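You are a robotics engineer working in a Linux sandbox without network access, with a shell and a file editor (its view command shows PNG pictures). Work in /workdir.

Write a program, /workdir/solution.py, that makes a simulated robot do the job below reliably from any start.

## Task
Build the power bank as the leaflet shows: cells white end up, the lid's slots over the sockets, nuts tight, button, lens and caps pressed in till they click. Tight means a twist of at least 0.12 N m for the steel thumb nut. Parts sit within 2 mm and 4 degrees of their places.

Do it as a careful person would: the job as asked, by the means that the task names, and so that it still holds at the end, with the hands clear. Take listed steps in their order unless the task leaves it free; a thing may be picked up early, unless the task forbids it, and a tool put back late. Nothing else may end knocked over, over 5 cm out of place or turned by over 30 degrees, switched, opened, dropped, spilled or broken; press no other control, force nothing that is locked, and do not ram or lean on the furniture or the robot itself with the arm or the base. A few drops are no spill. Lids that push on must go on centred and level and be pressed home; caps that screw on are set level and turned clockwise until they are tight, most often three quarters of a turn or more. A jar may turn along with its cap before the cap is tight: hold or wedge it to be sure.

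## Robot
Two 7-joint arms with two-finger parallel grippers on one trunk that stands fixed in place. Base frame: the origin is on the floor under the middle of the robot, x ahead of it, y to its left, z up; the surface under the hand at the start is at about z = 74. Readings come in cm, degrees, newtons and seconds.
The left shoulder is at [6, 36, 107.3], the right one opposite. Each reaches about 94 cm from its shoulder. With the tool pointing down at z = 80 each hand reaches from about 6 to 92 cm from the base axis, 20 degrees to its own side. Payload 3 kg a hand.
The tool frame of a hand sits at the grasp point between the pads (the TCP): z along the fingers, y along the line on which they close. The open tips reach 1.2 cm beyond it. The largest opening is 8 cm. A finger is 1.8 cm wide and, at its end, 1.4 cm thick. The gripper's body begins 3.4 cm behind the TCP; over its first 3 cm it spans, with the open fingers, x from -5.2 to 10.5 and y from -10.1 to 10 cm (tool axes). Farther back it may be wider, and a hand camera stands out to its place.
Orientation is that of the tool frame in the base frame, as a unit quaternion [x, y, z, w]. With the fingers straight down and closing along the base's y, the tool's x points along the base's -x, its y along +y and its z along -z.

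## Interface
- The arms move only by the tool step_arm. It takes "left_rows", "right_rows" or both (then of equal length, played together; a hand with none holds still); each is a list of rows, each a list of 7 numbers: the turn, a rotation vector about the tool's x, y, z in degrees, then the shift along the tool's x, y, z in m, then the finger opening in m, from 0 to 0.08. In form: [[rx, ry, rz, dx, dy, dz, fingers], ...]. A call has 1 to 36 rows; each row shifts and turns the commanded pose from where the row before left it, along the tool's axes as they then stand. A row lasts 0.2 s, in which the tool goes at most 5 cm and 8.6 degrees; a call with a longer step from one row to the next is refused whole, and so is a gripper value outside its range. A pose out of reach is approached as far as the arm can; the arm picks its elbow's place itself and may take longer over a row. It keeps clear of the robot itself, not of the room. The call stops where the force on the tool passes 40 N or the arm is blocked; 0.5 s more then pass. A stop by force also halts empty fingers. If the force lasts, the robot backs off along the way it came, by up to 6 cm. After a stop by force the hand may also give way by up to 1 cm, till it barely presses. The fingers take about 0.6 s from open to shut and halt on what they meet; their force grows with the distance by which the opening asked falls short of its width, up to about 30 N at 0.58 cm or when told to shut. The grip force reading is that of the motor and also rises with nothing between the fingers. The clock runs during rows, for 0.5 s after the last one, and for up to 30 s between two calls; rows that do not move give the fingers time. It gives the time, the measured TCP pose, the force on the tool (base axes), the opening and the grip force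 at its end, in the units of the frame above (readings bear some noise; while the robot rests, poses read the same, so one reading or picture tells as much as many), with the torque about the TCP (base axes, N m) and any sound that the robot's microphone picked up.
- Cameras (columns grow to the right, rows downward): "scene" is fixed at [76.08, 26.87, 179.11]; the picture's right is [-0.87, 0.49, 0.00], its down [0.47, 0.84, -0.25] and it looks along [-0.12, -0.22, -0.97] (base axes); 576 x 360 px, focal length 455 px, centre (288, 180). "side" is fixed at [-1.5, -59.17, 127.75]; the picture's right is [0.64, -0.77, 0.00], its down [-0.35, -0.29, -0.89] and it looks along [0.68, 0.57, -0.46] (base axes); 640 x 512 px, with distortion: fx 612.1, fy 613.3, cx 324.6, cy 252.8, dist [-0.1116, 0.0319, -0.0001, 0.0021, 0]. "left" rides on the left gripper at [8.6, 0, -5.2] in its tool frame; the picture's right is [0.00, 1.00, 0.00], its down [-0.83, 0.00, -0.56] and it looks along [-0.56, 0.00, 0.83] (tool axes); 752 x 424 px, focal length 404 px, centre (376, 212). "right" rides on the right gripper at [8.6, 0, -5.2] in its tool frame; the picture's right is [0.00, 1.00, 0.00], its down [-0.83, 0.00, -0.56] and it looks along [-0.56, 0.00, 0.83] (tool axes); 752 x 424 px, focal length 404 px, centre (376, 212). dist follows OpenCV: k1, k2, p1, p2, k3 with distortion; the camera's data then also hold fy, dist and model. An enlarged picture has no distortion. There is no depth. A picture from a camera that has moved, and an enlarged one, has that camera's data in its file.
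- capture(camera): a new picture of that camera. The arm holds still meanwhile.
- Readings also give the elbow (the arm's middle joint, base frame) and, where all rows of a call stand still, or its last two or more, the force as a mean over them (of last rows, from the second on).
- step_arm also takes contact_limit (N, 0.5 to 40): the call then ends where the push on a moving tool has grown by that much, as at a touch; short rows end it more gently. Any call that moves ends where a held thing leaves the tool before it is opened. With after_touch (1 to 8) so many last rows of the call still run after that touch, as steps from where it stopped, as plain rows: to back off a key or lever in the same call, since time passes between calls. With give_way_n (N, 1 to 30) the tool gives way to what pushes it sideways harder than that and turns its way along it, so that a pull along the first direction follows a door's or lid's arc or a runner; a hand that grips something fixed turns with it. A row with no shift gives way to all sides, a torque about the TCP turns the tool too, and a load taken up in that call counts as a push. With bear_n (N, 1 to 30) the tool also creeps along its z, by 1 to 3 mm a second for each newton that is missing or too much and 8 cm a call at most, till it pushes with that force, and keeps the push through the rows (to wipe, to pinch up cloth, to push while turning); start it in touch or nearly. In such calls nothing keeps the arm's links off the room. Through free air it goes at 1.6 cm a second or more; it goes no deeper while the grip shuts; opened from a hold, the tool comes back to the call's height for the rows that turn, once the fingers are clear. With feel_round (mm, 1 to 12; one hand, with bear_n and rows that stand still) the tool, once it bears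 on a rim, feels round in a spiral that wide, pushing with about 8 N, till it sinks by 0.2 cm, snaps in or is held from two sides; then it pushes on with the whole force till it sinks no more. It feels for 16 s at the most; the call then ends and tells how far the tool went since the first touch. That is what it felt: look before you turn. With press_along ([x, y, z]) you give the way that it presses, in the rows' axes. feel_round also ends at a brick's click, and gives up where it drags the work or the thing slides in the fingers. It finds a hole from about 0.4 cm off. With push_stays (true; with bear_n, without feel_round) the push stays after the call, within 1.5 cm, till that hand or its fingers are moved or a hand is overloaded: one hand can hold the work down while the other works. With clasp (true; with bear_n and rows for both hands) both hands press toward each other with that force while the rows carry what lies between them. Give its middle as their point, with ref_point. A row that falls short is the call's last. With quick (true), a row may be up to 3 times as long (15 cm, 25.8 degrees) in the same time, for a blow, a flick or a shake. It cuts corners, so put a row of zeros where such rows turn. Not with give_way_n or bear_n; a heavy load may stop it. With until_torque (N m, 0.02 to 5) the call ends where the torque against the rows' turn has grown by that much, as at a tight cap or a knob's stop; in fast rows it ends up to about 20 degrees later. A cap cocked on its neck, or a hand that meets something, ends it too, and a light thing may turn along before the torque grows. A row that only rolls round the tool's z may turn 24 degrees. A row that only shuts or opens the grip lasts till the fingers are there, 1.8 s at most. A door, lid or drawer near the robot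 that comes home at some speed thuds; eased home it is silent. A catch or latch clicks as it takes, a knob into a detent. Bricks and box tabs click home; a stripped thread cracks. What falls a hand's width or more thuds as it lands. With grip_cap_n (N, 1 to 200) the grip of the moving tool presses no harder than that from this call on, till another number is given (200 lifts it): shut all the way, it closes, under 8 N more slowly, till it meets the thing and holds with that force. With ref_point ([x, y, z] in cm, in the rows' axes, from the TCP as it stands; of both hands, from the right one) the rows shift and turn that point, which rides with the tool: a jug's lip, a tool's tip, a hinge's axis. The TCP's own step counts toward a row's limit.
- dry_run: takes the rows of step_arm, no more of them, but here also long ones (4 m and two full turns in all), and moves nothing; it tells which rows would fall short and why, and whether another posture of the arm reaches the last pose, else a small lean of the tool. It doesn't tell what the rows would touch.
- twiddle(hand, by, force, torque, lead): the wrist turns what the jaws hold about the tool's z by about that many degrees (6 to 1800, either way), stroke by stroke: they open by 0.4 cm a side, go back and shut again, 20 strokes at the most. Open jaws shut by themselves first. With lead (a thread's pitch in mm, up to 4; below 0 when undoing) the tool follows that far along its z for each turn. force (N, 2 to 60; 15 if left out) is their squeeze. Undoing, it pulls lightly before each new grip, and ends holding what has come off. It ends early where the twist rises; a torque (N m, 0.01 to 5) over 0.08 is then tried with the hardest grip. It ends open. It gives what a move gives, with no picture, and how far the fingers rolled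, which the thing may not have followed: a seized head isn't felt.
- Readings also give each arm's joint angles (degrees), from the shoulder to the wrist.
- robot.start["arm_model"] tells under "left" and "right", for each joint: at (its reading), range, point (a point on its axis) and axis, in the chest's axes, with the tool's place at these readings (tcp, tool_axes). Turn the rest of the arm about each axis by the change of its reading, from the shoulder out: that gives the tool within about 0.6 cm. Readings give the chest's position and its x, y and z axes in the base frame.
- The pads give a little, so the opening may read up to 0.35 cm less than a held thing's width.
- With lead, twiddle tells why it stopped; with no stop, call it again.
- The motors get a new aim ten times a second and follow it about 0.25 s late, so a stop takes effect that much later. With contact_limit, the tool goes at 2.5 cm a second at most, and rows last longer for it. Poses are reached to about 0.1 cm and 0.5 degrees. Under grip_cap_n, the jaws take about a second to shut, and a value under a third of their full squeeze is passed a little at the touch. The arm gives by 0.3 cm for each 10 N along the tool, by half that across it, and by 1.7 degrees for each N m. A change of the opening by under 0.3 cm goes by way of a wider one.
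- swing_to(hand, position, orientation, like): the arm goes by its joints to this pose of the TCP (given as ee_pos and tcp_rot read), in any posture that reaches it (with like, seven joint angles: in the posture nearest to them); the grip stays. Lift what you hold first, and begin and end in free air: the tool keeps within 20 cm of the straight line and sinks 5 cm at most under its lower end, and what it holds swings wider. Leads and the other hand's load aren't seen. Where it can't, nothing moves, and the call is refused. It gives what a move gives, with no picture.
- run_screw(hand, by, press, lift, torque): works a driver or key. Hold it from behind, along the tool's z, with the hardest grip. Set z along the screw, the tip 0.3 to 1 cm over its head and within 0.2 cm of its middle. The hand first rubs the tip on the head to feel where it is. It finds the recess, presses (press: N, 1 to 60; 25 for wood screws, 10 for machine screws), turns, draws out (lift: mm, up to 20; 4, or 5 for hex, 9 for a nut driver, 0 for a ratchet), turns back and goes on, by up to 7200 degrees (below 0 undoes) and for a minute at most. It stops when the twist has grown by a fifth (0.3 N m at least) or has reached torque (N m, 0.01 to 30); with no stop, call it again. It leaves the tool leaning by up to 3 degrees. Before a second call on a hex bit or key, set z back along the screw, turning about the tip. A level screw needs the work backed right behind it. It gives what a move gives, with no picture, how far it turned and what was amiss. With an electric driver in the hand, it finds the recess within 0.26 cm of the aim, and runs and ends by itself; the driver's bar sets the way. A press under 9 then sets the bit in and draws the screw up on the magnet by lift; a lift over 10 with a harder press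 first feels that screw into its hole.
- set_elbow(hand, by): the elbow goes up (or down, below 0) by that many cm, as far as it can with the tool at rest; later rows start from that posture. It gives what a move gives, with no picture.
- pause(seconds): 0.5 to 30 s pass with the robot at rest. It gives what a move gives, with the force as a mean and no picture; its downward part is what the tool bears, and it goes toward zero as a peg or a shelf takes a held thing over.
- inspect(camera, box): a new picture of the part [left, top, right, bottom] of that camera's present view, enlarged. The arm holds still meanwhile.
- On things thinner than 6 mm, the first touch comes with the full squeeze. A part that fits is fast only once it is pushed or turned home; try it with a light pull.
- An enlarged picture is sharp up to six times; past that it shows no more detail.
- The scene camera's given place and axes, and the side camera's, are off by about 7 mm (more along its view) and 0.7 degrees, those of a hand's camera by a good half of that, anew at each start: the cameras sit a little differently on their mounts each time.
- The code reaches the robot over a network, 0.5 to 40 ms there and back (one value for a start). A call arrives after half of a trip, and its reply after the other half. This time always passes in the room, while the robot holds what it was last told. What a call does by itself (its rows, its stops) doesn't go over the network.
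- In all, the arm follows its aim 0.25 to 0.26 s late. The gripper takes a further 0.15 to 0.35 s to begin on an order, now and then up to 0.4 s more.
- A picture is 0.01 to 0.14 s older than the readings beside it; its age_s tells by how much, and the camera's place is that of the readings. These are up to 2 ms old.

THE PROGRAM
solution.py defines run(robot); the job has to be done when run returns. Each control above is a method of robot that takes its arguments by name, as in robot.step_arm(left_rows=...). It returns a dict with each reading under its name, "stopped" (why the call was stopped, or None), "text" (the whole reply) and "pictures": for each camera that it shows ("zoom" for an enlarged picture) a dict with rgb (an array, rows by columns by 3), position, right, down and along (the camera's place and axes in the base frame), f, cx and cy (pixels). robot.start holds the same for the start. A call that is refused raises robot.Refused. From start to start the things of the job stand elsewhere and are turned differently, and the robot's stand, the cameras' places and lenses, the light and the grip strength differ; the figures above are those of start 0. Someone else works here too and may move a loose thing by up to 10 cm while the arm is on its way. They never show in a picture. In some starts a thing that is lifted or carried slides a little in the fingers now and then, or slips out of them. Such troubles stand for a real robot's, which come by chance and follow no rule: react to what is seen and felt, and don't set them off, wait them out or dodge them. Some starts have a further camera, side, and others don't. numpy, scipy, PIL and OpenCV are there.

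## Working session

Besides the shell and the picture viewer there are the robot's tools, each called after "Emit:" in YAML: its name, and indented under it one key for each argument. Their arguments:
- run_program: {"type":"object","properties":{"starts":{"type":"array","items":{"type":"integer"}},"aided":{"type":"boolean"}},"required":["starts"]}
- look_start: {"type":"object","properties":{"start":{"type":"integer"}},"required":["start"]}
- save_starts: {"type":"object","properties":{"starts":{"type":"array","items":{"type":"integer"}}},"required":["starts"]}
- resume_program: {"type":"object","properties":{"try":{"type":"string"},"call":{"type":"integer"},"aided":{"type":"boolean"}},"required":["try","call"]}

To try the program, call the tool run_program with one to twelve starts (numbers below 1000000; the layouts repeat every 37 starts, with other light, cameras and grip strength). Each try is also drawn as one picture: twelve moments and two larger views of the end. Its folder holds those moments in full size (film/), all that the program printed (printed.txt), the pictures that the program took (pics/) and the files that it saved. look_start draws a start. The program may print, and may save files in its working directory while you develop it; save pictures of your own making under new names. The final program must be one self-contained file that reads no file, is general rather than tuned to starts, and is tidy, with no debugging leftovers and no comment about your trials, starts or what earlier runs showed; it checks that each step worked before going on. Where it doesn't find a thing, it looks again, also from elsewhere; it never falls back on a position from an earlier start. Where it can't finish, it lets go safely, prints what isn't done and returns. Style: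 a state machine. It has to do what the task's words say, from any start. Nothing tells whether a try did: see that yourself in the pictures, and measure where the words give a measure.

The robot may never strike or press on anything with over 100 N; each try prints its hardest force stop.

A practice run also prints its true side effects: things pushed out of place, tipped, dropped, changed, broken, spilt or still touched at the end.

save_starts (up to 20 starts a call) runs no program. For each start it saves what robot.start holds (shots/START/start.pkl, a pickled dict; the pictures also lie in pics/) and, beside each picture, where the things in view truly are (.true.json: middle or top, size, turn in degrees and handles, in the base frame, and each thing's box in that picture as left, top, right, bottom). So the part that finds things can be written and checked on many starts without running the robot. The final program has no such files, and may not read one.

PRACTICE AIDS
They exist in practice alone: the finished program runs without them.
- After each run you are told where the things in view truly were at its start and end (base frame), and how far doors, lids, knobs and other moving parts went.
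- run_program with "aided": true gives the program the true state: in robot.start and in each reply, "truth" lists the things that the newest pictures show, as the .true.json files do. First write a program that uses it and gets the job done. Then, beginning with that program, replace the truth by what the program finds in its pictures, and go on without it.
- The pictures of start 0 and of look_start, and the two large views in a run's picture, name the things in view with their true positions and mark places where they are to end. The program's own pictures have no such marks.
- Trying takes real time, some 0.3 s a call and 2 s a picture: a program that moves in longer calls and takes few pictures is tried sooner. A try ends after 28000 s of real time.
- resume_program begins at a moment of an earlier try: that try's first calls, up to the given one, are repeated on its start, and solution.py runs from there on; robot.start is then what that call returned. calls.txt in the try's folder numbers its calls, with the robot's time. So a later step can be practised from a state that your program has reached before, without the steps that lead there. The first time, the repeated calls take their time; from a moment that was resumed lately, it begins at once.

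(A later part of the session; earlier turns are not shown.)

```bash
cd /workdir; cat src/d_vision.py; cat dev/lk.py
```

```text
# ----------------------------------------------------------------------------------------------
# Pictures, and the fitting of shapes to their edges
# ----------------------------------------------------------------------------------------------

FAINT_EDGE = 1.5                                    # a change of colour (Lab) below this is grain
EDGE_WEIGHTS = np.float32([1.0, 1.5, 1.5])
TABLE_COLOUR, TABLE_LAB = np.array([178, 173, 158]), np.array([71, -1, 8.5])
READING_SPREAD = np.array([0.008] * 3 + [0.035] * 3)    # how far a reading of the tool's pose may be off


class View:
    """A picture of a hand's camera. `mount` is the camera's pose in the tool's frame."""

    def __init__(self, picture, tool, mount, screens=()):
        self.rgb = np.ascontiguousarray(picture["rgb"])
        self.f = float(picture["f"])
        self.centre = np.array([picture["cx"], picture["cy"]], float) - 0.5
        self.size = np.array(self.rgb.shape[1::-1])
        self.tool = tool
        self.screens = list(screens)    # (shape, pose) of what stands in the way, such as the fingers
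        self.gain = np.ones(3, np.float32)
        self.set_mount(mount)

    def set_mount(self, mount):
        self.pose = self.tool @ mount
        self.eye = self.pose[:3, 3]

    @property
    @lru_cache(8)
    def lab(self):
        return cv2.cvtColor(cv2.GaussianBlur(self.rgb.astype(np.float32) / 255, (0, 0), 0.7), cv2.COLOR_RGB2Lab)

    def balance(self, furniture):
        """Takes the colour cast out of `colours`, by the bare table."""
        bare = self.open & ~self.cover(furniture, 0.5)
        if bare.mean() > 0.03:
            self.gain = np.float32(TABLE_COLOUR / np.maximum(np.median(self.rgb[bare], axis=0), 20))

    def colours(self, pixels=None):
        """The Lab colours at these pixels, or of the whole picture at half its size."""
        small = cv2.pyrDown(self.rgb)
        rgb = small if pixels is None else self.sample(pixels[None] / 2, small)
        return cv2.cvtColor(np.minimum(rgb * self.gain / 255, 1), cv2.COLOR_RGB2Lab)

    def project(self, points):
        local = (np.asarray(points, float) - self.eye) @ self.pose[:3, :3]
        return self.centre + self.f * local[..., :2] / np.maximum(local[..., 2:], 1e-3)

    def rays(self, pixels):
        xy = (np.asarray(pixels, float) - self.centre) / self.f
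        return np.concatenate([xy, np.ones(xy.shape[:-1] + (1,))], -1) @ self.pose[:3, :3].T

    def on_level(self, pixels, z):
        rays = self.rays(pixels)
        return self.eye + rays * (z - self.eye[2]) / np.minimum(rays[..., 2:], -1e-3)

    def scale(self, point):
        """Pixels to the cm at that point."""
        return self.f / max((point - self.eye) @ self.pose[:3, 2], 1.0)

    def shows(self, points, margin=3, screens=()):
        points = np.atleast_2d(points)
        pixels = self.project(points)
        shown = ((pixels > margin) & (pixels < self.size - 1 - margin)).all(1)
        shown[shown] = in_sight(points[shown], self.eye, [*self.screens, *screens])
        return shown

    def cover(self, things, margin_cm=0.0):
        """The mask of the pixels that these (shape, pose) pairs take up."""
        mask = np.zeros(self.rgb.shape[:2], np.uint8)
        for shape, pose in things:
            width = 1 + 2 * round(margin_cm * self.scale(pose[:3, 3]))
            for corners in shape.corners:
                pixels = np.clip(self.project(apply(pose, corners)), -3e4, 3e4)
                hull = cv2.convexHull(np.round(pixels).astype(np.int32))
                cv2.polylines(cv2.fillConvexPoly(mask, hull, 1), [hull], True, 1, min(width, 200))
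        return mask > 0

    @cached_property
    def open(self):
        """Where the picture is not taken up by the hand's own fingers."""
        return ~self.cover(self.screens, 0.12)

    @lru_cache(12)
    def edge_field(self, blur):
        """For each pixel: how clearly an edge runs there, as a vector at twice its normal's angle, and if it shows."""
        sharp = max(0.6, blur / 3)
        lab = cv2.GaussianBlur(self.lab, (0, 0), sharp)
        across, down = (cv2.Sobel(lab, -1, k, 1 - k, scale=(0.6 + sharp) / 4) for k in (1, 0))
        xx, yy, xy = (cv2.transform(a * b, EDGE_WEIGHTS[None] ** 2) for a, b in ((across, across), (down, down), (across, down)))
        weight = self.open / (xx + yy + (5 * FAINT_EDGE) ** 2)
        layers = cv2.merge([(xx - yy) * weight, 2 * xy * weight, np.float32(self.open)])
        return cv2.GaussianBlur(layers, (0, 0), 0.7 * blur)

    def visible_edges(self, shape, pose, screens=(), framed=True):
        """The shape's edge points that this view should show, and the edges' normals in the picture."""
        eye = apply(inverse(pose), self.eye)
        points, tangents = shape.edges(eye)
        keep = shape.visible(points, tangents, eye)
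        if framed:
            keep[keep] = self.shows(apply(pose, points[keep]), screens=screens)
        points, tangents = points[keep], tangents[keep]
        along = self.project(apply(pose, points + 0.01 * tangents)) - self.project(apply(pose, points))
        along /= np.maximum(np.linalg.norm(along, axis=1, keepdims=True), 1e-9)
        return points, np.c_[along[:, 1], -along[:, 0]]

    def sample(self, pixels, image=None):
        pixels = np.ascontiguousarray(pixels, np.float32)
        return cv2.remap(self.lab if image is None else image, pixels, None, cv2.INTER_LINEAR,
                         borderMode=cv2.BORDER_REPLICATE)

    def edge_strength(self, pixels, normals, reach):
        """The change of colour across each edge point, at every whole offset up to reach."""
        offsets = np.arange(-reach - 1, reach + 2)
        grid = pixels[:, None] + offsets[None, :, None] * normals[:, None]
        along = np.c_[-normals[:, 1], normals[:, 0]][:, None]
        profile = sum(self.sample(grid + k * along) for k in (-1.5, 0, 1.5)) / 3
        change = (profile[:, 2:] - profile[:, :-2]) * EDGE_WEIGHTS
        return np.linalg.norm(change, axis=2)

    def find_edges(self, pixels, normals, reach):
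        """For each edge point: the offset of the nearest good edge along its normal, and its strength."""
        strength = self.edge_strength(pixels, normals, reach + 1)
        middle = strength[:, 1:-1]
        peaks = (middle >= strength[:, :-2]) & (middle >= strength[:, 2:])
        offsets = np.arange(-reach, reach + 1)
        worth = np.sqrt(middle) * peaks * np.exp(-0.5 * (offsets / (0.8 * reach)) ** 2)
        best, rows = worth.argmax(1), np.arange(len(pixels))
        before, top, after = (strength[rows, best + k] for k in range(3))
        fraction = 0.5 * (before - after) / np.minimum(before - 2 * top + after, -1e-6)
        return offsets[best] + np.clip(fraction, -0.5, 0.5), top * peaks[rows, best]


@dataclass
class Matches:
    """Edge points of a shape paired with the edges of one picture, in linear form."""
    misses: np.ndarray          # pixels from each picture edge to the shape's edge
    weights: np.ndarray
    by_thing: np.ndarray        # how the misses change with a twist of the shape's pose
    by_camera: np.ndarray       # and with a twist of the camera's
    scale: float


def match_edges(view, shape, pose, reach_cm, screens=()):
    points, normals = view.visible_edges(shape, pose, screens)
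    scale = view.scale(pose[:3, 3])
    if not len(points):
        return Matches(np.zeros(0), np.zeros(0), np.zeros((0, 6)), np.zeros((0, 6)), scale)
    offsets, strength = view.find_edges(view.project(apply(pose, points)), normals,
                                        int(np.clip(reach_cm * scale, 2, 60)))
    to_camera = inverse(view.pose) @ pose
    seen = apply(to_camera, points)
    slope = view.f / seen[:, 2:] * np.c_[normals, -(normals * seen[:, :2]).sum(1) / seen[:, 2]]
    own = slope @ to_camera[:3, :3]
    return Matches(-offsets, np.clip((strength - FAINT_EDGE) / (2 * FAINT_EDGE), 0, 1),
                   np.c_[own, np.radians(np.cross(points, own))],
                   -np.c_[slope, np.radians(np.cross(seen, slope))], scale)


def robust_step(matches, columns, prior_offset, prior_spread, reach_cm):
    """The change of the unknowns that best removes the misses. Each view may also be off by a reading's error."""
    size, count = len(prior_spread), len(matches)
    rows = []
    for k, (match, column) in enumerate(zip(matches, columns)):
        own = np.zeros((len(match.misses), 6 * count))
        own[:, 6 * k:6 * k + 6] = match.by_camera
        rows.append(np.c_[column, own])
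    slopes = np.vstack(rows)
    misses = np.concatenate([m.misses for m in matches])
    sure = np.concatenate([m.weights for m in matches])
    width = np.concatenate([np.full(len(m.misses), max(0.8, 0.25 * reach_cm * m.scale)) for m in matches])
    stiffness = np.r_[prior_spread, np.tile(READING_SPREAD, count)] ** -2.0
    offset = np.r_[prior_offset, np.zeros(6 * count)]
    step = np.zeros(len(offset))
    for soften in (3, 2, 1.5, 1, 1, 1):
        weights = sure / (1 + ((misses + slopes @ step) / (soften * width)) ** 2) ** 2 / (1.5 * width) ** 2
        normal = slopes.T @ (slopes * weights[:, None]) + np.diag(stiffness)
        step = np.linalg.solve(normal, -slopes.T @ (weights * misses) - stiffness * offset)
    return step[:size]


def narrowing(reach_cm, finest=0.04):
    while reach_cm > finest:
        yield reach_cm
        reach_cm *= 0.7
    yield finest


def fit_pose(views, shape, pose, spread, reach_cm, screens=(), about=None):
    """Moves the pose till the shape's edges lie on the pictures'.

    `spread` is how far it may be off at first, as shifts and turns of the frame `about` (its own if left out).
    """
    first = pivot = pose if about is None else about
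    link = inverse(pose) @ pivot
    carry = np.kron(np.eye(2), link[:3, :3])
    carry[:3, 3:] = np.radians(np.cross(link[:3, 3], link[:3, :3].T).T)
    for reach in narrowing(reach_cm):
        matches = [match_edges(view, shape, pivot @ inverse(link), reach, screens) for view in views]
        pivot = pivot @ twist(robust_step(matches, [m.by_thing @ carry for m in matches],
                                          untwist(inverse(first) @ pivot), np.asarray(spread, float), reach))
    return pivot @ inverse(link)


def edge_hits(views, shape, pose, screens=(), within_cm=0.03):
    """For each visible edge point of the shape, how well a picture bears it out, from 0 to 1."""
    matches = [match_edges(view, shape, pose, 2 * within_cm, screens) for view in views]
    return np.concatenate([m.weights * (np.abs(m.misses) < max(1.2, within_cm * m.scale)) for m in matches])


def support(views, shape, pose, screens=(), within_cm=0.03):
    """The share of the shape's visible edges that the pictures bear out."""
    hits = edge_hits(views, shape, pose, screens, within_cm)
    return float(hits.sum() / max(len(hits), 20))


def sweep(views, shape, poses, radius, step, count):
    """Slides the shape from each of the poses over the level, and returns the likeliest placings, best first."""
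    xs, ys = (np.arange(-r, r + step / 2, step) for r in np.broadcast_to(radius, 2))
    offsets = np.stack(np.meshgrid(xs, ys), -1).reshape(-1, 2).astype(np.float32)
    fields = [view.edge_field(max(1, round(step * view.scale(poses[0][:3, 3])))) for view in views]
    found = []
    for pose in poses:
        sums = np.zeros((len(offsets), 2), np.float32)
        for view, field in zip(views, fields):
            points, normals = view.visible_edges(shape, pose, framed=False)
            some = np.linspace(0, len(points) - 1, min(len(points), 90)).astype(int)
            points, (nx, ny) = apply(pose, points[some]), normals[some].T.astype(np.float32)
            middle = view.project(points)
            slopes = np.stack([view.project(points + e / 2) - view.project(points - e / 2) for e in (EX, EY)])
            pixels = (offsets @ slopes.reshape(2, -1).astype(np.float32)).reshape(len(offsets), -1, 2)
            seen = cv2.remap(field, pixels + middle.astype(np.float32), None, cv2.INTER_NEAREST)
            weights = np.zeros((len(points), 3, 2), np.float32)
            weights[:, 0, 0], weights[:, 1, 0], weights[:, 2, 1] = nx * nx - ny * ny, 2 * nx * ny, 1
            sums += seen.reshape(len(offsets), -1) @ weights.reshape(-1, 2) / len(points)
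        hits, shown = sums.T
        score = (hits / np.maximum(shown + 0.2, 1.0)).reshape(len(ys), len(xs))
        peaks = np.flatnonzero(score == cv2.dilate(score, np.ones((5, 5))))
        found += [(score.flat[k], shift(*offsets[k]) @ pose) for k in peaks[np.argsort(-score.flat[peaks])[:2]]]
    return [pose for _, pose in sorted(found, key=lambda pair: -pair[0])[:count]]


def rummage(views, paints, shape, poses, radius, step, count):
    """Shifts the shape every way from each of the poses, which share their middle. Returns the likeliest placings.

    `paints` tell for each view, at half its size, how far each pixel has the shape's colour.
    """
    middle, corners = apply(poses[0], shape.ball[0]), np.vstack(shape.corners)
    reach, own = math.ceil(radius / step), math.ceil(1.25 * shape.ball[1] / step)
    offsets = step * np.array(list(itertools.product(range(-reach, reach + 1), repeat=3)))
    offsets = offsets[np.linalg.norm(offsets, axis=1) <= radius]
    steps = np.arange(-reach - own, reach + own + 1)

    def rater(view, paint):
        centre, pitch = view.project(middle), step * view.scale(middle)
        grid = np.float32(centre + pitch * np.stack(np.meshgrid(steps, steps), -1))
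        paint = cv2.remap(cv2.GaussianBlur(paint, (0, 0), pitch / 5), grid / 2, None, cv2.INTER_LINEAR)
        edges = cv2.remap(view.edge_field(max(1, round(0.8 * pitch))), grid, None, cv2.INTER_LINEAR)
        windows = np.lib.stride_tricks.sliding_window_view(edges, (2 * reach + 1,) * 2, (0, 1))

        def cells(points, half):
            return np.clip(np.round((view.project(points) - centre) / pitch) + half, 0, 2 * half).astype(np.int32)

        def rate(pose):
            points, normals = view.visible_edges(shape, pose, framed=False)
            some = np.linspace(0, len(points) - 1, min(len(points), 70)).astype(int)
            seen, (nx, ny) = windows[tuple(cells(apply(pose, points[some]), own).T[::-1])], normals[some].T.astype(np.float32)
            hits = np.tensordot(np.c_[nx * nx - ny * ny, 2 * nx * ny], seen[:, :2]) / (seen[:, 2].sum(0) + 0.5 * len(some))
            outline = cv2.fillConvexPoly(np.zeros((2 * own + 1,) * 2, np.float32), cv2.convexHull(cells(apply(pose, corners), own)), 1)
            painted = cv2.matchTemplate(0.1 + paint, outline, cv2.TM_CCORR) ** 2 / outline.sum()
            return (hits * painted)[rows, columns]

        columns, rows = cells(middle + offsets, reach).T
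        return rate

    raters, found = list(map(rater, views, paints)), []
    for pose in poses:
        scores = sum(rate(pose) for rate in raters) * (offsets[:, 2] + apply(pose, corners)[:, 2].min() > TABLE - 2 * step)
        found.append((scores.max(), shift(*offsets[scores.argmax()]) @ pose))
    return [pose for _, pose in sorted(found, key=lambda pair: -pair[0])[:count]]


def rough_mount(views, shape, pose, mount):
    """A first guess of a camera's mount and a standing shape's pose, from where each view alone shows the shape."""
    marks = np.vstack(shape.corners)[::7]
    seen = []
    for view in views:
        view.set_mount(mount)
        fits = [fit_pose([view], shape, guess, [0.3, 0.3, 0.3, 0.5, 0.5, 2], 0.2)
                for guess in sweep([view], shape, [pose], 1.8, 0.12, 2)]
        seen.append(view.project(apply(max(fits, key=lambda fit: support([view], shape, fit, within_cm=0.05)), marks)))

    def misses(x):
        moved = apply(pose @ flat(x[0], x[1], 0, x[2]), marks)
        for view in views:
            view.set_mount(mount @ twist(x[3:]))
        return np.concatenate([x[3:] / 0.4, *((view.project(moved) - pixels).ravel() / view.scale(pose[:3, 3]) / 0.2
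                                              for view, pixels in zip(views, seen))])

    x = least_squares(misses, np.zeros(9), loss="soft_l1", f_scale=0.5).x
    return pose @ flat(x[0], x[1], 0, x[2]), mount @ twist(x[3:])


def fit_mount(views, finger_views, shape, pose, spread, mount, reach_cm):
    """Fits a camera's mount and a shape's pose together. Finger views are (view, the fingers' shape)."""
    first_pose, first_mount = pose, mount
    for reach in narrowing(reach_cm):
        for view in [*views, *(view for view, _ in finger_views)]:
            view.set_mount(mount)
        of_shape = [match_edges(view, shape, pose, reach) for view in views]
        of_fingers = [match_edges(view, fingers, view.tool, reach / 2) for view, fingers in finger_views]
        columns = [np.c_[m.by_thing, m.by_camera] for m in of_shape]
        columns += [np.c_[0 * m.by_thing, m.by_camera] for m in of_fingers]
        offset = np.r_[untwist(inverse(first_pose) @ pose), untwist(inverse(first_mount) @ mount)]
        step = robust_step(of_shape + of_fingers, columns, offset, np.r_[spread, [0.5] * 6], reach)
        pose, mount = pose @ twist(step[:6]), mount @ twist(step[6:])
    for view in [*views, *(view for view, _ in finger_views)]:
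        view.set_mount(mount)
    return pose, mount


exec(open('/workdir/dev/dv.py').read())
def stream(path):
    with open(path,'rb') as f:
        while True:
            try: yield pickle.load(f)
            except EOFError: return
def fatv(o):
    v=View(dict(o,rgb=cv2.imdecode(np.frombuffer(o['png'],np.uint8),1)),o['tool'],o['mount'],[(finger_solids(o['width']),o['tool'])]); v.width=o['width']; return v
def looks(run,ns=None,tag=None,kind=None):
    for L in stream(f'/workdir/runs/{run}/looks.pkl'):
        if (ns is None or L['n'] in ns) and (tag is None or L['tag']==tag) and (kind is None or L['kind']==kind):
            L['views']=[fatv(v) for v in L['views']]; L['k']=KIND[L['kind']]; yield L
def state(run,n,i=-1):
    import io
    g={f'k{i}':k for i,k in enumerate(KINDS)}; g.update({f's{i}':k.shape for i,k in enumerate(KINDS)}); g.update({f'step{i}':s for i,s in enumerate(STEPS)}); g.update(BASE=BASE,TRAY=TRAY,RACK=RACK,LEAFLET=LEAFLET)
    class R:
        Refused=KeyError
        start=dict(pictures={h:dict(f=403.7,cx=376,cy=212,rgb=np.zeros((424,752,3))) for h in('left','right')},**{h+k:v for h in('left','right') for k,v in(('_ee_pos',[42,40,108]),('_tcp_rot',[0,1,0,0]),('_width',8),('_ft_force',[0,0,0]),('_joint angles',[0]*7))})
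    J=Job(R); g.update(rig=J.rig,left=J.rig.left,right=J.rig.right)
    class U(pickle.Unpickler):
        def persistent_load(s,k): return globals()[k[6:]] if k.startswith('class:') else g[k]
    m,name,blob=[x for x in stream(f'/workdir/runs/{run}/states.pkl') if x[0]<=n][i]
    d=U(io.BytesIO(blob)).load(); J.__dict__.update(d['job'])
    for h in J.rig.hands: h.__dict__.update(d['hands'][h.name])
    return J
if __name__=='__main__' and len(sys.argv)>1 and sys.argv[0].endswith('lk.py'):
    ims=[]
    for a in sys.argv[1:]:
        run,ns=a.split(':')
        for L in looks(run,list(map(int,ns.split(',')))):
            for v in L['views']: ims.append(label(overlay(v,[(L['k'].shape,L['before'] if L['after'] is None else L['after'])],gain=1.2),f"{run[-3:]} #{L['n']} {L['tag']} {L['score']:.2f}"))
    grid(ims,2 if len(ims)<=4 else 3,scale=.8 if len(ims)<=4 else .62)
```

```bash
cd /workdir; W=170 dev/ev 043_start260 | head -60
```

```text
== #72 66s take_stock cell(0)
 stock lid+z@73.1,-37.6:0.85 sock+z@66.4,-23.4:0.76 cell+z@65.4,20.2:0.86 cell+z@60.6,20.2:0.85 char+z@75.1,-23.6:0.83 slee+z@82.0,28.1:0.67 cell+z@61.2,3.7:0.94 cell+z@5
 look#78 examine cap score 0.91 moved [-0.01 -0.06 -0.03 0.01 0.01 0.18]
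 look#84 examine cap score 0.98 moved [0.03 -0.06 0. 0.01 0. -0.51]
 look#90 examine contact bar score 1.00 moved [0.04 -0.09 0.01 -0.05 -0.05 0.04]
 look#96 examine charging board score 0.81 moved [-0.03 -0.01 -0.1 0.03 0.04 -0.13]
 look#106 examine contact bar score 0.98 moved [-0.02 -0.09 -0. 0.02 -0.01 -0.1 ]
 look#114 examine button score 0.92 moved [0.05 -0.01 -0.02 -0.01 -0.01 -0. ]
 look#120 examine lens score 0.97 moved [0.05 -0.05 -0.02 0.01 -0.03 0. ]
 look#126 examine nut score 0.94 moved [-0. -0.04 -0. 0.04 0.01 -0. ]
 look#132 examine nut score 0.98 moved [0.03 -0.04 0. 0.02 -0.03 -0. ]
 route ('cap', '+z', ([78.23, -5.02, 74.67])) pickLt20y-153o2.70^0.00c22.6 > put_downLt15y-94o2.70^0.00c5.5
 look#140 hover cap score 0.86 moved [0.04 -0. 0.01 0.01 -0. -0.25]
 route ('cap', '+z', ([50. , -7. , 74.68])) put_downLt19y-94o2.50^0.00c5.7
== #147 212s put_down cell(0)
 look#160 examine cap score 0.95 moved [-0.02 0.17 -0.02 0. 0.04 -14.7 ]
 route ('cell', '+z', ([61.19, 3.71, 77.24])) pickLt0y-75o3.22^0.00c0.0 > carryLt0y-30o3.22^0.00c0.3
 look#163 hover cell score 0.99 moved [0.04 -0.05 -0.02 -0.07 0.01 0.26]
 route ('cell', '+z', ([70.65, -1.86, 78.34])) carryLt0y-30o3.22^0.00c0.3
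 look#174 hand cell score 0.95 moved [-0.02 0.03 -0.02 0.08 0.23 -0. ]
 look#184 place cell score 0.99 moved [-0.01 0.11 6.47 -126.99 -126.91 0.26]
 look#190 place cell score 0.99 moved [0.06 0.06 6.5 127.13 127.06 -0.45]
 look#196 examine cell score 0.97 moved [0. -0.04 0.01 0.32 -0.04 0. ]
 route ('cell', '+z', ([51.42, 7.69, 77.25])) pickLt0y-75o3.22^0.00c0.8 > carryLt0y-45o3.22^1.26c3.4
 look#199 hover cell score 1.00 moved [0.03 -0.05 -0.01 -0.07 -0.05 0.83]
 route ('cell', '+z', ([70.65, -1.86, 78.34])) carryLt0y-45o3.22^1.31c3.5
 look#210 hand cell score 0.98 moved [0.01 0. -0.03 -0.08 0.06 0. ]
== #214 308s measure cell(0)
 look#221 two cell score 0.95 moved [0.01 -0.03 -0.05 -0.12 -0.01 0.06]
 as thought 0.91 True in tool [-0.02 0.02 0.05 0.13 -0. -0.03]
 route ('cell', '+z', ([70.65, -1.86, 78.34])) carryLt0y-45o3.22^1.26c3.4
 look#227 hand cell score 0.97 moved [-0. 0.01 0. 0.12 0.02 -0. ]
 route ('cell', '+z', ([70.65, -1.86, 78.34])) carryLt0y-45o3.22^1.26c3.4
 look#235 hand cell score 0.98 moved [-0.03 0.03 0. 0.31 0.3 -0. ]
 route ('cell', '+z', ([70.65, -1.86, 78.34])) carryLt0y-45o3.22^1.26c3.4
 look#241 hand cell score 0.97 moved [-0.04 0.04 0. 0.37 0.37 -0. ]
== #244 344s measure cell(0)
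 look#251 two cell score 0.93 moved [-0.07 -0.01 0.05 -0.29 0.34 -0.35]
 as thought 0.93 True in tool [0.02 -0. -0.03 0.11 0.56 0.01]
 route ('cell', '+z', ([70.65, -1.86, 78.34])) carryLt1y-45o3.22^1.29c3.4
 route ('cell', '+z', ([70.65, -1.86, 78.34])) carryLt1y-45o3.22^1.29c3.4
 route ('cell', '+z', ([70.65, -1.86, 78.34])) carryLt1y-45o3.22^1.29c3.4
== #272 381s measure cell(0)
 look#279 two cell score 0.91 moved [-0.03 -0.01 -0. -0.07 0.12 -0.12]
 as thought 0.91 True in tool [0.02 0.01 0.01 0.01 0.18 -0.01]
 route ('cell', '+z', ([70.65, -1.86, 78.34])) carryLt1y-45o3.22^1.29c3.4
 route ('cell', '+z', ([70.65, -1.86, 78.34])) carryLt1y-45o3.22^1.29c3.4
 route ('cell', '+z', ([70.65, -1.86, 78.34])) carryLt1y-45o3.22^1.29c3.4
== #298 416s measure cell(0)
 look#305 two cell score 0.93 moved [0.02 -0.01 -0.02 -0.04 0.06 -0.07]
 as thought 0.93 True in tool [-0.04 -0. 0.03 0. 0.12 0. ]
 route ('cell', '+z', ([70.65, -1.86, 78.34])) carryLt1y-30o3.22^1.26c3.4
 route ('cell', '+z', ([70.65, -1.86, 78.34])) carryLt1y-30o3.22^1.26c3.4
 route ('cell', '+z', ([70.65, -1.86, 78.34])) carryLt1y-30o3.22^1.26c3.4
== #326 453s measure cell(0)
 look#333 two cell score 0.92 moved [-0.03 -0. 0.01 -0.08 0.2 -0.2 ]
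 as thought 0.92 True in tool [-0. -0. -0. -0.02 0.31 0.01]
 route ('cell', '+z', ([70.65, -1.86, 78.34])) carryLt1y-30o3.22^1.26c3.4
 route ('cell', '+z', ([70.65, -1.86, 78.34])) carryLt1y-30o3.22^1.26c3.4
 route ('cell', '+z', ([70.65, -1.86, 78.34])) carryLt1y-30o3.22^1.26c3.4
```

```bash
cd /workdir; cat src/c_models.py; cat src/b_shapes.py; cat dev/dv.py; python3 dev/lk.py 043_start260:184,190
```

```text
# ----------------------------------------------------------------------------------------------
# The kit's dimensions. A part's frame has x along its length and z up, as it sits in the power bank.
# The base's frame stands on the table, with x to the robot's right and y away from it.
# ----------------------------------------------------------------------------------------------

TABLE = 74.0
STUD_X, STUD_TOP = 3.8, 10.27
ROW_Y, CELL_PITCH, POCKET_TOP = 1.65, 2.1, 2.6
RACK_HOLES = [(x, y) for x in (-6.6, -2.2, 2.2, 6.6) for y in (-2.4, 2.4)]
FINGER_HALF_WIDTH, FINGER_THICKNESS, FINGER_TIP = 0.87, 1.43, 1.2


def base_shape():
    shape = Shape(0.27).box(0, 0, 0, 0.51, 12.38, 8.78, foot=False).block(0, 0, 0.5, 0.9, 9.6, 6.0)
    for s in (-1, 1):
        shape.box(s * 7.28, 0, 0, 0.23, 2.18, 2.355, foot=False).barrel(s * 7.405, 0, 0.23, 0.52, 0.458, rims=(0, 1))
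        shape.box(s * 5.324, 0, 0.51, 0.985, 0.922, 3.965, foot=False)
        shape.box(0, s * 3.53, 0.51, 0.985, 5.97, 0.922, foot=False)
        shape.barrel(s * STUD_X, 0, 1.0, 10.04, 0.248, rims=(0, 0))
        shape.barrel(s * STUD_X, 0, 10.04, STUD_TOP, 0.248, 0.103, rims=(0, 1))
        shape.rectangle(0, s * 1.646, 2.592, 8.452, 2.177).rectangle(0, s * 1.646, 1.076, 8.197, 0.716)
        for k in (-1, 1):
            shape.block(0, s * 1.646 + k * 1.04, 0.9, 2.592, 8.452, 0.1)
        for k in range(-2, 3):
            shape.block(k * 2.088, s * 1.646, 0.9, 2.592, 0.1, 2.177)
    return shape


def tray_shape():
    shape = Shape(0.6).box(0, 0, 0, 1.38, 27, 23, foot=False)
    shape.circle(-1.5, -8.5, 1.38, 0.39).circle(3, -8.5, 1.38, 0.55)
    return shape.rectangle(7.2, -8.5, 1.38, 1.33, 0.58).rectangle(11.2, -8.5, 1.38, 1.33, 0.58)


def rack_shape():
    shape = Shape(0.45).box(0, 0, 0, 2.0, 18, 9.6, foot=False)
    for x, y in RACK_HOLES:
        shape.circle(x, y, 2.0, 0.95)
    return shape


def leaflet_shape():
    """The leaflet's leaning board with its printed frames; the origin is the middle of its foot."""
    shape = Shape(0.8).box(0, 14.85, -0.3, 0, 42, 29.7, foot=False)
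    for y in (0.85, 9.6, 18.25):
        shape.line((-20.15, y, 0), (20.15, y, 0))
    for k in range(6):
        shape.line(((k - 2.5) * 8.07, 9.6 if k in (2, 4) else 0.85, 0), ((k - 2.5) * 8.07, 26.8, 0))
    return shape.moved(shift(0, 0, 0.25) @ turn(EX, 60)).block(0, 9.7, 0, 0.2, 42, 19.4)


def finger_edges(opening):
    """The edges of a hand's own fingers that face its camera, in the tool's frame."""
    shape = Shape(0.08)
    for s in (-1, 1):
        pad = opening / 2
        for y in (pad + 0.948, pad + FINGER_THICKNESS):
            shape.line((FINGER_HALF_WIDTH, s * y, -0.4), (FINGER_HALF_WIDTH, s * y, 0.8))
        shape.line((FINGER_HALF_WIDTH, s * (pad + 0.1), -0.51), (FINGER_HALF_WIDTH, s * (pad + 0.9), -0.51))
        shape.line((0.7, s * (pad + 0.1), 1.146), (0.7, s * (pad + 1.25), 1.146))
    return shape


def finger_solids(opening):
    shape = Shape()
    for s in (-1, 1):
        shape.block(0, s * (opening / 2 + 0.68), -0.6, 1.1, 1.76, 1.54)
        shape.block(0, s * (opening / 2 + 1.2), -3.4, -0.5, 2.1, 2.6)
    return shape


def cell_shape():
    shape = Shape(0.12).barrel(0, 0, 0, 0.1, 0.77, 0.908, rims=(1, 0)).barrel(0, 0, 0.1, 6.4, 0.908, rims=(1, 0))
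    return shape.barrel(0, 0, 6.4, 6.5, 0.908, 0.758, rims=(0, 1)).circle(0, 0, 6.5, 0.397)


def charger_shape():
    shape = Shape(0.15).box(0, 0, 0, 6.0, 5.78, 0.15)
    for s in (-1, 1):
        shape.box(s * 1.3, s * 0.23, 2.6, 3.8, 1.2, 0.3).box(-s * 0.9, s * 0.14, 2.72, 3.72, 1.0, 0.12)
        shape.line((-2.1, s * 0.08, 0.77), (2.1, s * 0.08, 0.77))
    return shape


def bar_shape():
    shape = Shape(0.15).box(0, 0, 0, 0.86, 8.49, 2.2).rectangle(0, 0, 0.86, 7.6, 0.715).rectangle(0, 0, 0, 8.2, 1.9)
    for k in range(4):
        shape.circle((k - 1.5) * CELL_PITCH, 0, 0.86, 0.213)
    return shape


def socket_board_shape():
    shape = Shape(0.15).box(0, 0, 0, 0.15, 8.8, 5.0, corner=0.35)
    shape.box(0, 0, 0.15, 0.917, 3.0, 1.39).box(-1.3, 1.7, 0.15, 0.69, 0.8, 0.8)
    for s in (-1, 1):
        shape.circle(s * STUD_X, 0, 0.15, 0.287).box(s * 1.3, -1.7, 0.15, 0.907, 1.36, 0.596)
    return shape


def sleeve_shape():
    shape = Shape(0.25)
    for z in (0, 7.73):
        shape.rectangle(0, 0, z, 9.57, 5.97, corner=0.55).rectangle(0, 0, z, 9.2, 5.6, corner=0.4)
    for s in (-1, 1):
        shape.block(0, s * 2.892, 0, 7.73, 9.1, 0.185).block(s * 4.692, 0, 0, 7.73, 0.185, 5.5)
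        for t in (-1, 1):
            shape.barrel(s * 4.435, t * 2.635, 0, 7.73, 0.35, rims=(0, 0))
    return shape


def lid_shape():
    shape = Shape(0.15).box(0, 0, 0, 0.7, 9.6, 6.0, corner=0.5).rectangle(0, 0, 0.7, 2.99, 1.19)
    for z in (0, 0.7):
        shape.circle(-1.3, 1.7, z, 0.366).circle(1.3, 1.7, z, 0.518)
        for s in (-1, 1):
            shape.circle(s * STUD_X, 0, z, 0.277).rectangle(s * 1.3, -1.7, z, 1.246, 0.506)
    return shape


def nut_shape():
    shape = Shape(0.07).barrel(0, 0, 0, 0.416, 0.6, rims=(1, 0)).barrel(0, 0, 0.416, 1.173, 0.913, rims=(1, 0))
    return shape.barrel(0, 0, 1.173, 1.3, 0.913, 0.82, rims=(0, 1)).circle(0, 0, 1.3, 0.286).circle(0, 0, 0, 0.286)


def plug_shape(stem, head, top, crown):
    shape = Shape(0.07).barrel(0, 0, 0, 0.16, stem - 0.1, stem, rims=(1, 0)).barrel(0, 0, 0.16, 0.59, stem, rims=(0, 1))
    return shape.barrel(0, 0, 0.59, 1.275, head, rims=(1, top > 1.4)).barrel(0, 0, 1.275, top, head, crown, rims=(0, 1))


def cap_shape():
    shape = Shape(0.07, outline_only=True).box(0, 0, 0.637, 1.365, 1.55, 0.957).box(0, 0, 0.165, 0.637, 1.21, 0.46)
    return shape.box(0, 0, 0, 0.165, 1.01, 0.26)




# ----------------------------------------------------------------------------------------------
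# Shapes: the edges that show in a picture, and convex solids that hide what lies behind them
# ----------------------------------------------------------------------------------------------

class Shape:
    def __init__(self, spacing=0.25, outline_only=False):
        self.spacing = spacing
        self.outline_only = outline_only    # for a dark thing with soft edges
        self.points = np.zeros((0, 3))
        self.tangents = np.zeros((0, 3))
        self.solids = []        # (normals, offsets): inside is normals @ p <= offsets
        self.barrels = []       # (x, y, z0, z1, r0, r1): their outline depends on the view
        self.corners = []       # the corner points of each solid
        self.skin = np.zeros((0, 3))

    def line(self, a, b):
        a, b = np.array(a, float), np.array(b, float)
        n = max(2, round(distance(a, b) / self.spacing))
        self.points = np.vstack([self.points, a + np.outer((np.arange(n) + 0.5) / n, b - a)])
        self.tangents = np.vstack([self.tangents, np.tile(unit(b - a), (n, 1))])
        return self

    def circle(self, x, y, z, r):
        n = max(14, round(2 * math.pi * r / self.spacing))
        a = 2 * math.pi * (np.arange(n) + 0.5) / n
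        self.points = np.vstack([self.points, np.c_[x + r * np.cos(a), y + r * np.sin(a), np.full(n, z)]])
        self.tangents = np.vstack([self.tangents, np.c_[-np.sin(a), np.cos(a), np.zeros(n)]])
        return self

    def rectangle(self, x, y, z, length, width, corner=0.0):
        a, b = length / 2, width / 2
        for s in (-1, 1):
            self.line((x - a + corner, y + s * b, z), (x + a - corner, y + s * b, z))
            self.line((x + s * a, y - b + corner, z), (x + s * a, y + b - corner, z))
        return self

    def block(self, x, y, z0, z1, length, width):
        """A box that hides things but has no edges to look for."""
        low, high = np.array([x - length / 2, y - width / 2, z0]), np.array([x + length / 2, y + width / 2, z1])
        self.solids.append((np.vstack([np.eye(3), -np.eye(3)]), np.r_[high, -low]))
        self.corners.append(np.array(list(itertools.product(*zip(low, high)))))
        axes = [np.linspace(a, b, 2 + int((b - a) / 0.5)) for a, b in zip(low, high)]
        grid = np.stack(np.meshgrid(*axes), -1).reshape(-1, 3)
        self.skin = np.vstack([self.skin, grid[((grid == low) | (grid == high)).any(1)]])
        return self

    def box(self, x, y, z0, z1, length, width, corner=0.0, foot=True):
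        self.rectangle(x, y, z1, length, width, corner)
        if foot:
            self.rectangle(x, y, z0, length, width, corner)
        if not corner and z1 - z0 > 0.25:
            for a in (-length / 2, length / 2):
                for b in (-width / 2, width / 2):
                    self.line((x + a, y + b, z0), (x + a, y + b, z1))
        return self.block(x, y, z0, z1, length, width)

    def barrel(self, x, y, z0, z1, r0, r1=None, rims=(True, True)):
        r1 = r0 if r1 is None else r1
        for z, r, shows in zip((z0, z1), (r0, r1), rims):
            if shows:
                self.circle(x, y, z, r)
        self.barrels.append((x, y, z0, z1, r0, r1))
        a = np.arange(20) * math.pi / 10
        slope = (r0 - r1) / (z1 - z0)
        sides = np.c_[np.cos(a), np.sin(a), np.full(20, slope)] / math.hypot(1, slope)
        offsets = sides @ [x, y, z0] + 0.987 * r0 / math.hypot(1, slope)
        self.solids.append((np.vstack([sides, EZ, -EZ]), np.r_[offsets, z1, -z0]))
        self.corners.append(np.vstack([np.c_[x + r * np.cos(a), y + r * np.sin(a), np.full(20, z)]
                                       for z, r in ((z0, r0), (z1, r1))]))
        for t in np.linspace(0, 1, 2 + int((z1 - z0) / 0.5)):
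            r = r0 + t * (r1 - r0)
            ring = np.c_[x + r * np.cos(a[::2]), y + r * np.sin(a[::2]), np.full(10, z0 + t * (z1 - z0))]
            self.skin = np.vstack([self.skin, ring])
        return self

    def hull(self, corners):
        """A convex solid with no edges to look for."""
        planes = np.unique(ConvexHull(corners).equations.round(6), axis=0)
        self.solids.append((planes[:, :3], -planes[:, 3]))
        return self

    def moved(self, pose):
        """The same shape, which must have no barrels, in another frame."""
        self.points, self.skin = apply(pose, self.points), apply(pose, self.skin)
        self.tangents = self.tangents @ pose[:3, :3].T
        self.corners = [apply(pose, corners) for corners in self.corners]
        self.solids = [(normals @ pose[:3, :3].T, offsets + normals @ pose[:3, :3].T @ pose[:3, 3])
                       for normals, offsets in self.solids]
        return self

    @cached_property
    def ball(self):
        """The centre and the radius of a ball round the finished shape."""
        centre = (self.skin.min(0) + self.skin.max(0)) / 2
        return centre, float(np.linalg.norm(self.skin - centre, axis=1).max()) + 0.1

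    def edges(self, eye):
        """Points and tangents of all edges and outlines, for an eye at this place in the shape's frame."""
        points, tangents = [self.points], [self.tangents]
        for x, y, z0, z1, r0, r1 in self.barrels:
            away = math.hypot(eye[0] - x, eye[1] - y)
            reach = r0 + (r1 - r0) * (eye[2] - z0) / (z1 - z0)
            if away <= abs(reach) * 1.05:
                continue
            n = max(2, round((z1 - z0) / self.spacing))
            for s in (-1, 1):
                a = math.atan2(eye[1] - y, eye[0] - x) + s * math.acos(reach / away)
                low = np.array([x + r0 * math.cos(a), y + r0 * math.sin(a), z0])
                high = np.array([x + r1 * math.cos(a), y + r1 * math.sin(a), z1])
                points.append(low + np.outer((np.arange(n) + 0.5) / n, high - low))
                tangents.append(np.tile(unit(high - low), (n, 1)))
        return np.vstack(points), np.vstack(tangents)

    def visible(self, points, tangents, eye):
        """Which of these edge points the eye can make out."""
        seen = ~self.hides(points, eye)
        if self.outline_only:
            aside = np.cross(tangents, points - eye)
            aside *= 0.03 / np.maximum(np.linalg.norm(aside, axis=1, keepdims=True), 1e-9)
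            seen &= ~(self.hides(2 * (points + aside) - eye, eye) & self.hides(2 * (points - aside) - eye, eye))
        return seen

    def hides(self, points, eye, grow=-0.012):
        """Which of the points lie behind or inside this shape, seen from the eye."""
        hidden = np.zeros(len(points), bool)
        for normals, offsets in self.solids:
            levels = normals @ points.T
            rate = (normals @ eye)[:, None] - levels
            at = (offsets[:, None] + grow - levels) / np.where(np.abs(rate) < 1e-9, 1e-9, rate)
            enter = np.where(rate <= -1e-9, at, 0.0).max(0)
            leave = np.where(rate > -1e-9, at, 1.0).min(0)
            hidden |= np.maximum(enter, 0.0) < np.minimum(leave, 1.0)
        return hidden

    def holds_any(self, points, grow):
        """Whether one of the points lies inside this shape, grown by so much."""
        return any((normals @ points.T < offsets[:, None] + grow).all(0).any() for normals, offsets in self.solids)


def in_sight(points, eye, things, grow=0.04):
    """Which of the points the eye sees past these things, each a (shape, pose)."""
    shown = np.ones(len(points), bool)
    if len(points):
        middle = points.mean(0)
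        sight, girth = middle - eye, np.linalg.norm(points - middle, axis=1).max()
        for shape, pose in things:
            centre = apply(pose, shape.ball[0]) - eye
            nearest = sight * max(0.0, min(centre @ sight / (sight @ sight), 1.0))
            if shown.any() and distance(centre, nearest) < shape.ball[1] + girth:
                back = inverse(pose)
                shown[shown] = ~shape.hides(apply(back, points[shown]), apply(back, eye), grow)
    return shown


import glob,pickle,sys,os,time,json
_src=''.join(open(f).read() for f in sorted(glob.glob('/workdir/src/*.py')))
open('/tmp/_src.py','w').write(_src)
exec(compile(_src,'/tmp/_src.py','exec'))
np.set_printoptions(precision=3,suppress=True,linewidth=160)
def load(f): return pickle.load(open(f,'rb'))
def toolof(r,h):
    T=shift(*r[h+'_ee_pos']); T[:3,:3]=Rotation.from_quat(r[h+'_tcp_rot']).as_matrix(); return T
NOM=twist([8.645,0,-5.24,-26.82,-26.82,87.1])
def oldview(f,m=None):
    p=load(f); g=frame(p['position'],p['along'],p['right'])
    return View(p,g@inverse(NOM),NOM if m is None else NOM@twist(m))
def overlay(view,items,scale=1,gain=1.0,own=True):
    im=np.clip(255*(view.rgb[:,:,::-1]/255.)**(1/gain),0,255).astype(np.uint8)
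    im=cv2.resize(im,None,fx=scale,fy=scale,interpolation=cv2.INTER_CUBIC)
    for k,(shape,pose) in enumerate(items):
        others=[it for j,it in enumerate(items) if j!=k] if own else []
        pts,n=view.visible_edges(shape,pose,others)
        for p in view.project(apply(pose,pts)):
            q=((p+0.5)*scale-0.5)*16
            cv2.circle(im,(int(q[0]),int(q[1])),14,[(0,255,255),(255,0,255),(255,255,0)][k%3],-1,cv2.LINE_AA,4)
    return im
def grid(ims,cols,out='/workdir/v/a.png',rot=False,scale=1):
    ims=list(ims)
    if rot: ims=[i[::-1,::-1] for i in ims]
    h=max(i.shape[0] for i in ims); w=max(i.shape[1] for i in ims)
    ims=[np.pad(i,((0,h-i.shape[0]),(0,w-i.shape[1]),(0,0))) for i in ims]
    while len(ims)%cols: ims.append(np.zeros_like(ims[0]))
    im=np.vstack([np.hstack(ims[i:i+cols]) for i in range(0,len(ims),cols)])
    if scale!=1: im=cv2.resize(im,None,fx=scale,fy=scale,interpolation=cv2.INTER_AREA)
    cv2.imwrite(out,im)
def label(im,t,org=(4,14)):
    im=np.ascontiguousarray(im); cv2.putText(im,str(t),org,0,0.5,(0,0,0),3); cv2.putText(im,str(t),org,0,0.5,(0,255,255),1); return im
def dimfit(groups,p0,reaches,fixed=(),sig=0.15):
    """groups: list of (views, build(p)->(shape,pose), screens). Fits the numbers in p on edges."""
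    names=[k for k in p0 if k not in fixed]; p=dict(p0)
    for reach in reaches:
        ms=[];cols=[]
        for views,build,screens in groups:
            shape,pose=build(p)
            alt=[build({**p,k:p[k]+1e-4}) for k in names]
            for v in views:
                eye=apply(inverse(pose),v.eye); P,T=shape.edges(eye)
                keep=shape.visible(P,T,eye); keep[keep]=v.shows(apply(pose,P[keep]),screens=screens)
                pts,n=v.visible_edges(shape,pose,screens); m=match_edges(v,shape,pose,reach,screens)
                base=(v.project(apply(pose,P[keep]))*n).sum(1); J=[]
                for s,po in alt:
                    Q,_=s.edges(apply(inverse(po),v.eye))
                    J.append(((v.project(apply(po,Q[keep]))*n).sum(1)-base)/1e-4 if len(Q)==len(P) else 0*base)
                ms.append(m); cols.append(np.array(J).T.reshape(len(base),len(names)))
        sp=np.array([2. if k.rstrip('0123456789') in('x','y','z','yaw','tx','ty') else sig for k in names])
        st=robust_step(ms,cols,np.zeros(len(names)),sp,reach)
        for k,d in zip(names,st): p[k]+=float(d)
    print('median px',[round(float(np.median(np.abs(m.misses[m.weights>.5]))),2) for m in ms if (m.weights>.5).any()][:16]); print({k:round(v,3) for k,v in p.items() if k in names})
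    return p
def got(f):
    def fat(o):
        if isinstance(o,dict) and o.get('view')==1:
            v=View(dict(o,rgb=cv2.imdecode(np.frombuffer(o['png'],np.uint8),1)),o['tool'],o['mount'],[(finger_solids(o['width']),o['tool'])]); v.width=o['width']; return v
        if isinstance(o,dict): return {k:fat(v) for k,v in o.items()}
        if isinstance(o,list): return [fat(v) for v in o]
        return o
    return fat(load(f))
def bgr(v,gain=1.0): return overlay(v,[],gain=gain)

def scene(s):
    """survey views with calibrated mounts"""
    f=[f for f in sorted(glob.glob(f'/workdir/runs/*_start{s}/out.pkl')) if os.path.getsize(f)>5e6][-1]; o=got(f)
    cal='/032_' in f and load('/workdir/data/cal.pkl').get(s) or {**{h:c['mount'] for h,c in o['cal'].items()},'base':o['cal']['right']['base']}
    for q in o['survey']:
        for v in [q['full'],*q['tiles']]: v.set_mount(cal[q['hand']])
    o['base']=cal['base']; o['fulls']=[q['full'] for q in o['survey']]; o['tiles']=[t for q in o['survey'] for t in q['tiles']]
    return o
def ortho(views,z=74.,res=8,xr=(28,104),yr=(-66,56)):
    xs=np.arange(xr[1],xr[0],-1/res); ys=np.arange(yr[1],yr[0],-1/res)
    P=np.stack([*np.meshgrid(xs,ys,indexing='ij'),np.full((len(xs),len(ys)),z)],-1)
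    best=np.full(P.shape[:2],1e9); im=np.zeros(P.shape[:2]+(3,),np.uint8)
    for v in views:
        px=v.project(P).astype(np.float32); ok=cv2.remap(v.open.astype(np.uint8),px[...,0],px[...,1],cv2.INTER_NEAREST)>0
        d=np.where(ok,np.linalg.norm(P-v.eye,axis=2),1e9); m=d<best; best[m]=d[m]
        im[m]=cv2.remap(v.rgb[:,:,::-1],px[...,0],px[...,1],cv2.INTER_LINEAR)[m]
    return im
def tri(*pairs):
    A=np.zeros((3,3));b=np.zeros(3)
    for v,px in pairs:
        d=unit(v.rays(px)); M=np.eye(3)-np.outer(d,d); A+=M; b+=M@v.eye
    return np.linalg.solve(A,b)
def bench(s):
    d=load(f'/workdir/data/bench{s}.pkl'); B=Bench(d['base']); B.furniture={k:p for k,p in zip((LEAFLET,TRAY,RACK),d['furn']) if p is not None}
    B.loose=[Part([k for k in KINDS if k.name==n][0],p,sc) for n,p,sc in d['loose']]; return B
def crop(v,pt,half,px=120,items=(),gain=1.3):
    c=v.project(pt); r=half*v.scale(pt); k=px/(2*r)
    M=np.array([[k,0,px/2-k*c[0]],[0,k,px/2-k*c[1]]]); im=cv2.warpAffine(bgr(v,gain),M,(px,px),flags=cv2.INTER_CUBIC)
    for sh,po in items:
        for q in v.project(apply(po,v.visible_edges(sh,po)[0]))@M[:,:2].T+M[:,2]: cv2.circle(im,(int(q[0]*16),int(q[1]*16)),10,(0,255,255),-1,cv2.LINE_AA,4)
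    return im
def oblique(vs,pt):
    c=[v for v in vs if v.shows(pt,margin=25)[0]]
    return sorted(c,key=lambda v:-distance(v.eye[:2],pt[:2]))

def mode(p):
    u=p.pose[2,:3]; k=np.abs(u).argmax(); return ('+-'[int(u[k]<0)]+'xyz'[k])+('' if abs(u[k])>.997 else f'~{math.degrees(math.acos(abs(u[k]))):.0f}')
KIND={k.name:k for k in KINDS}
```

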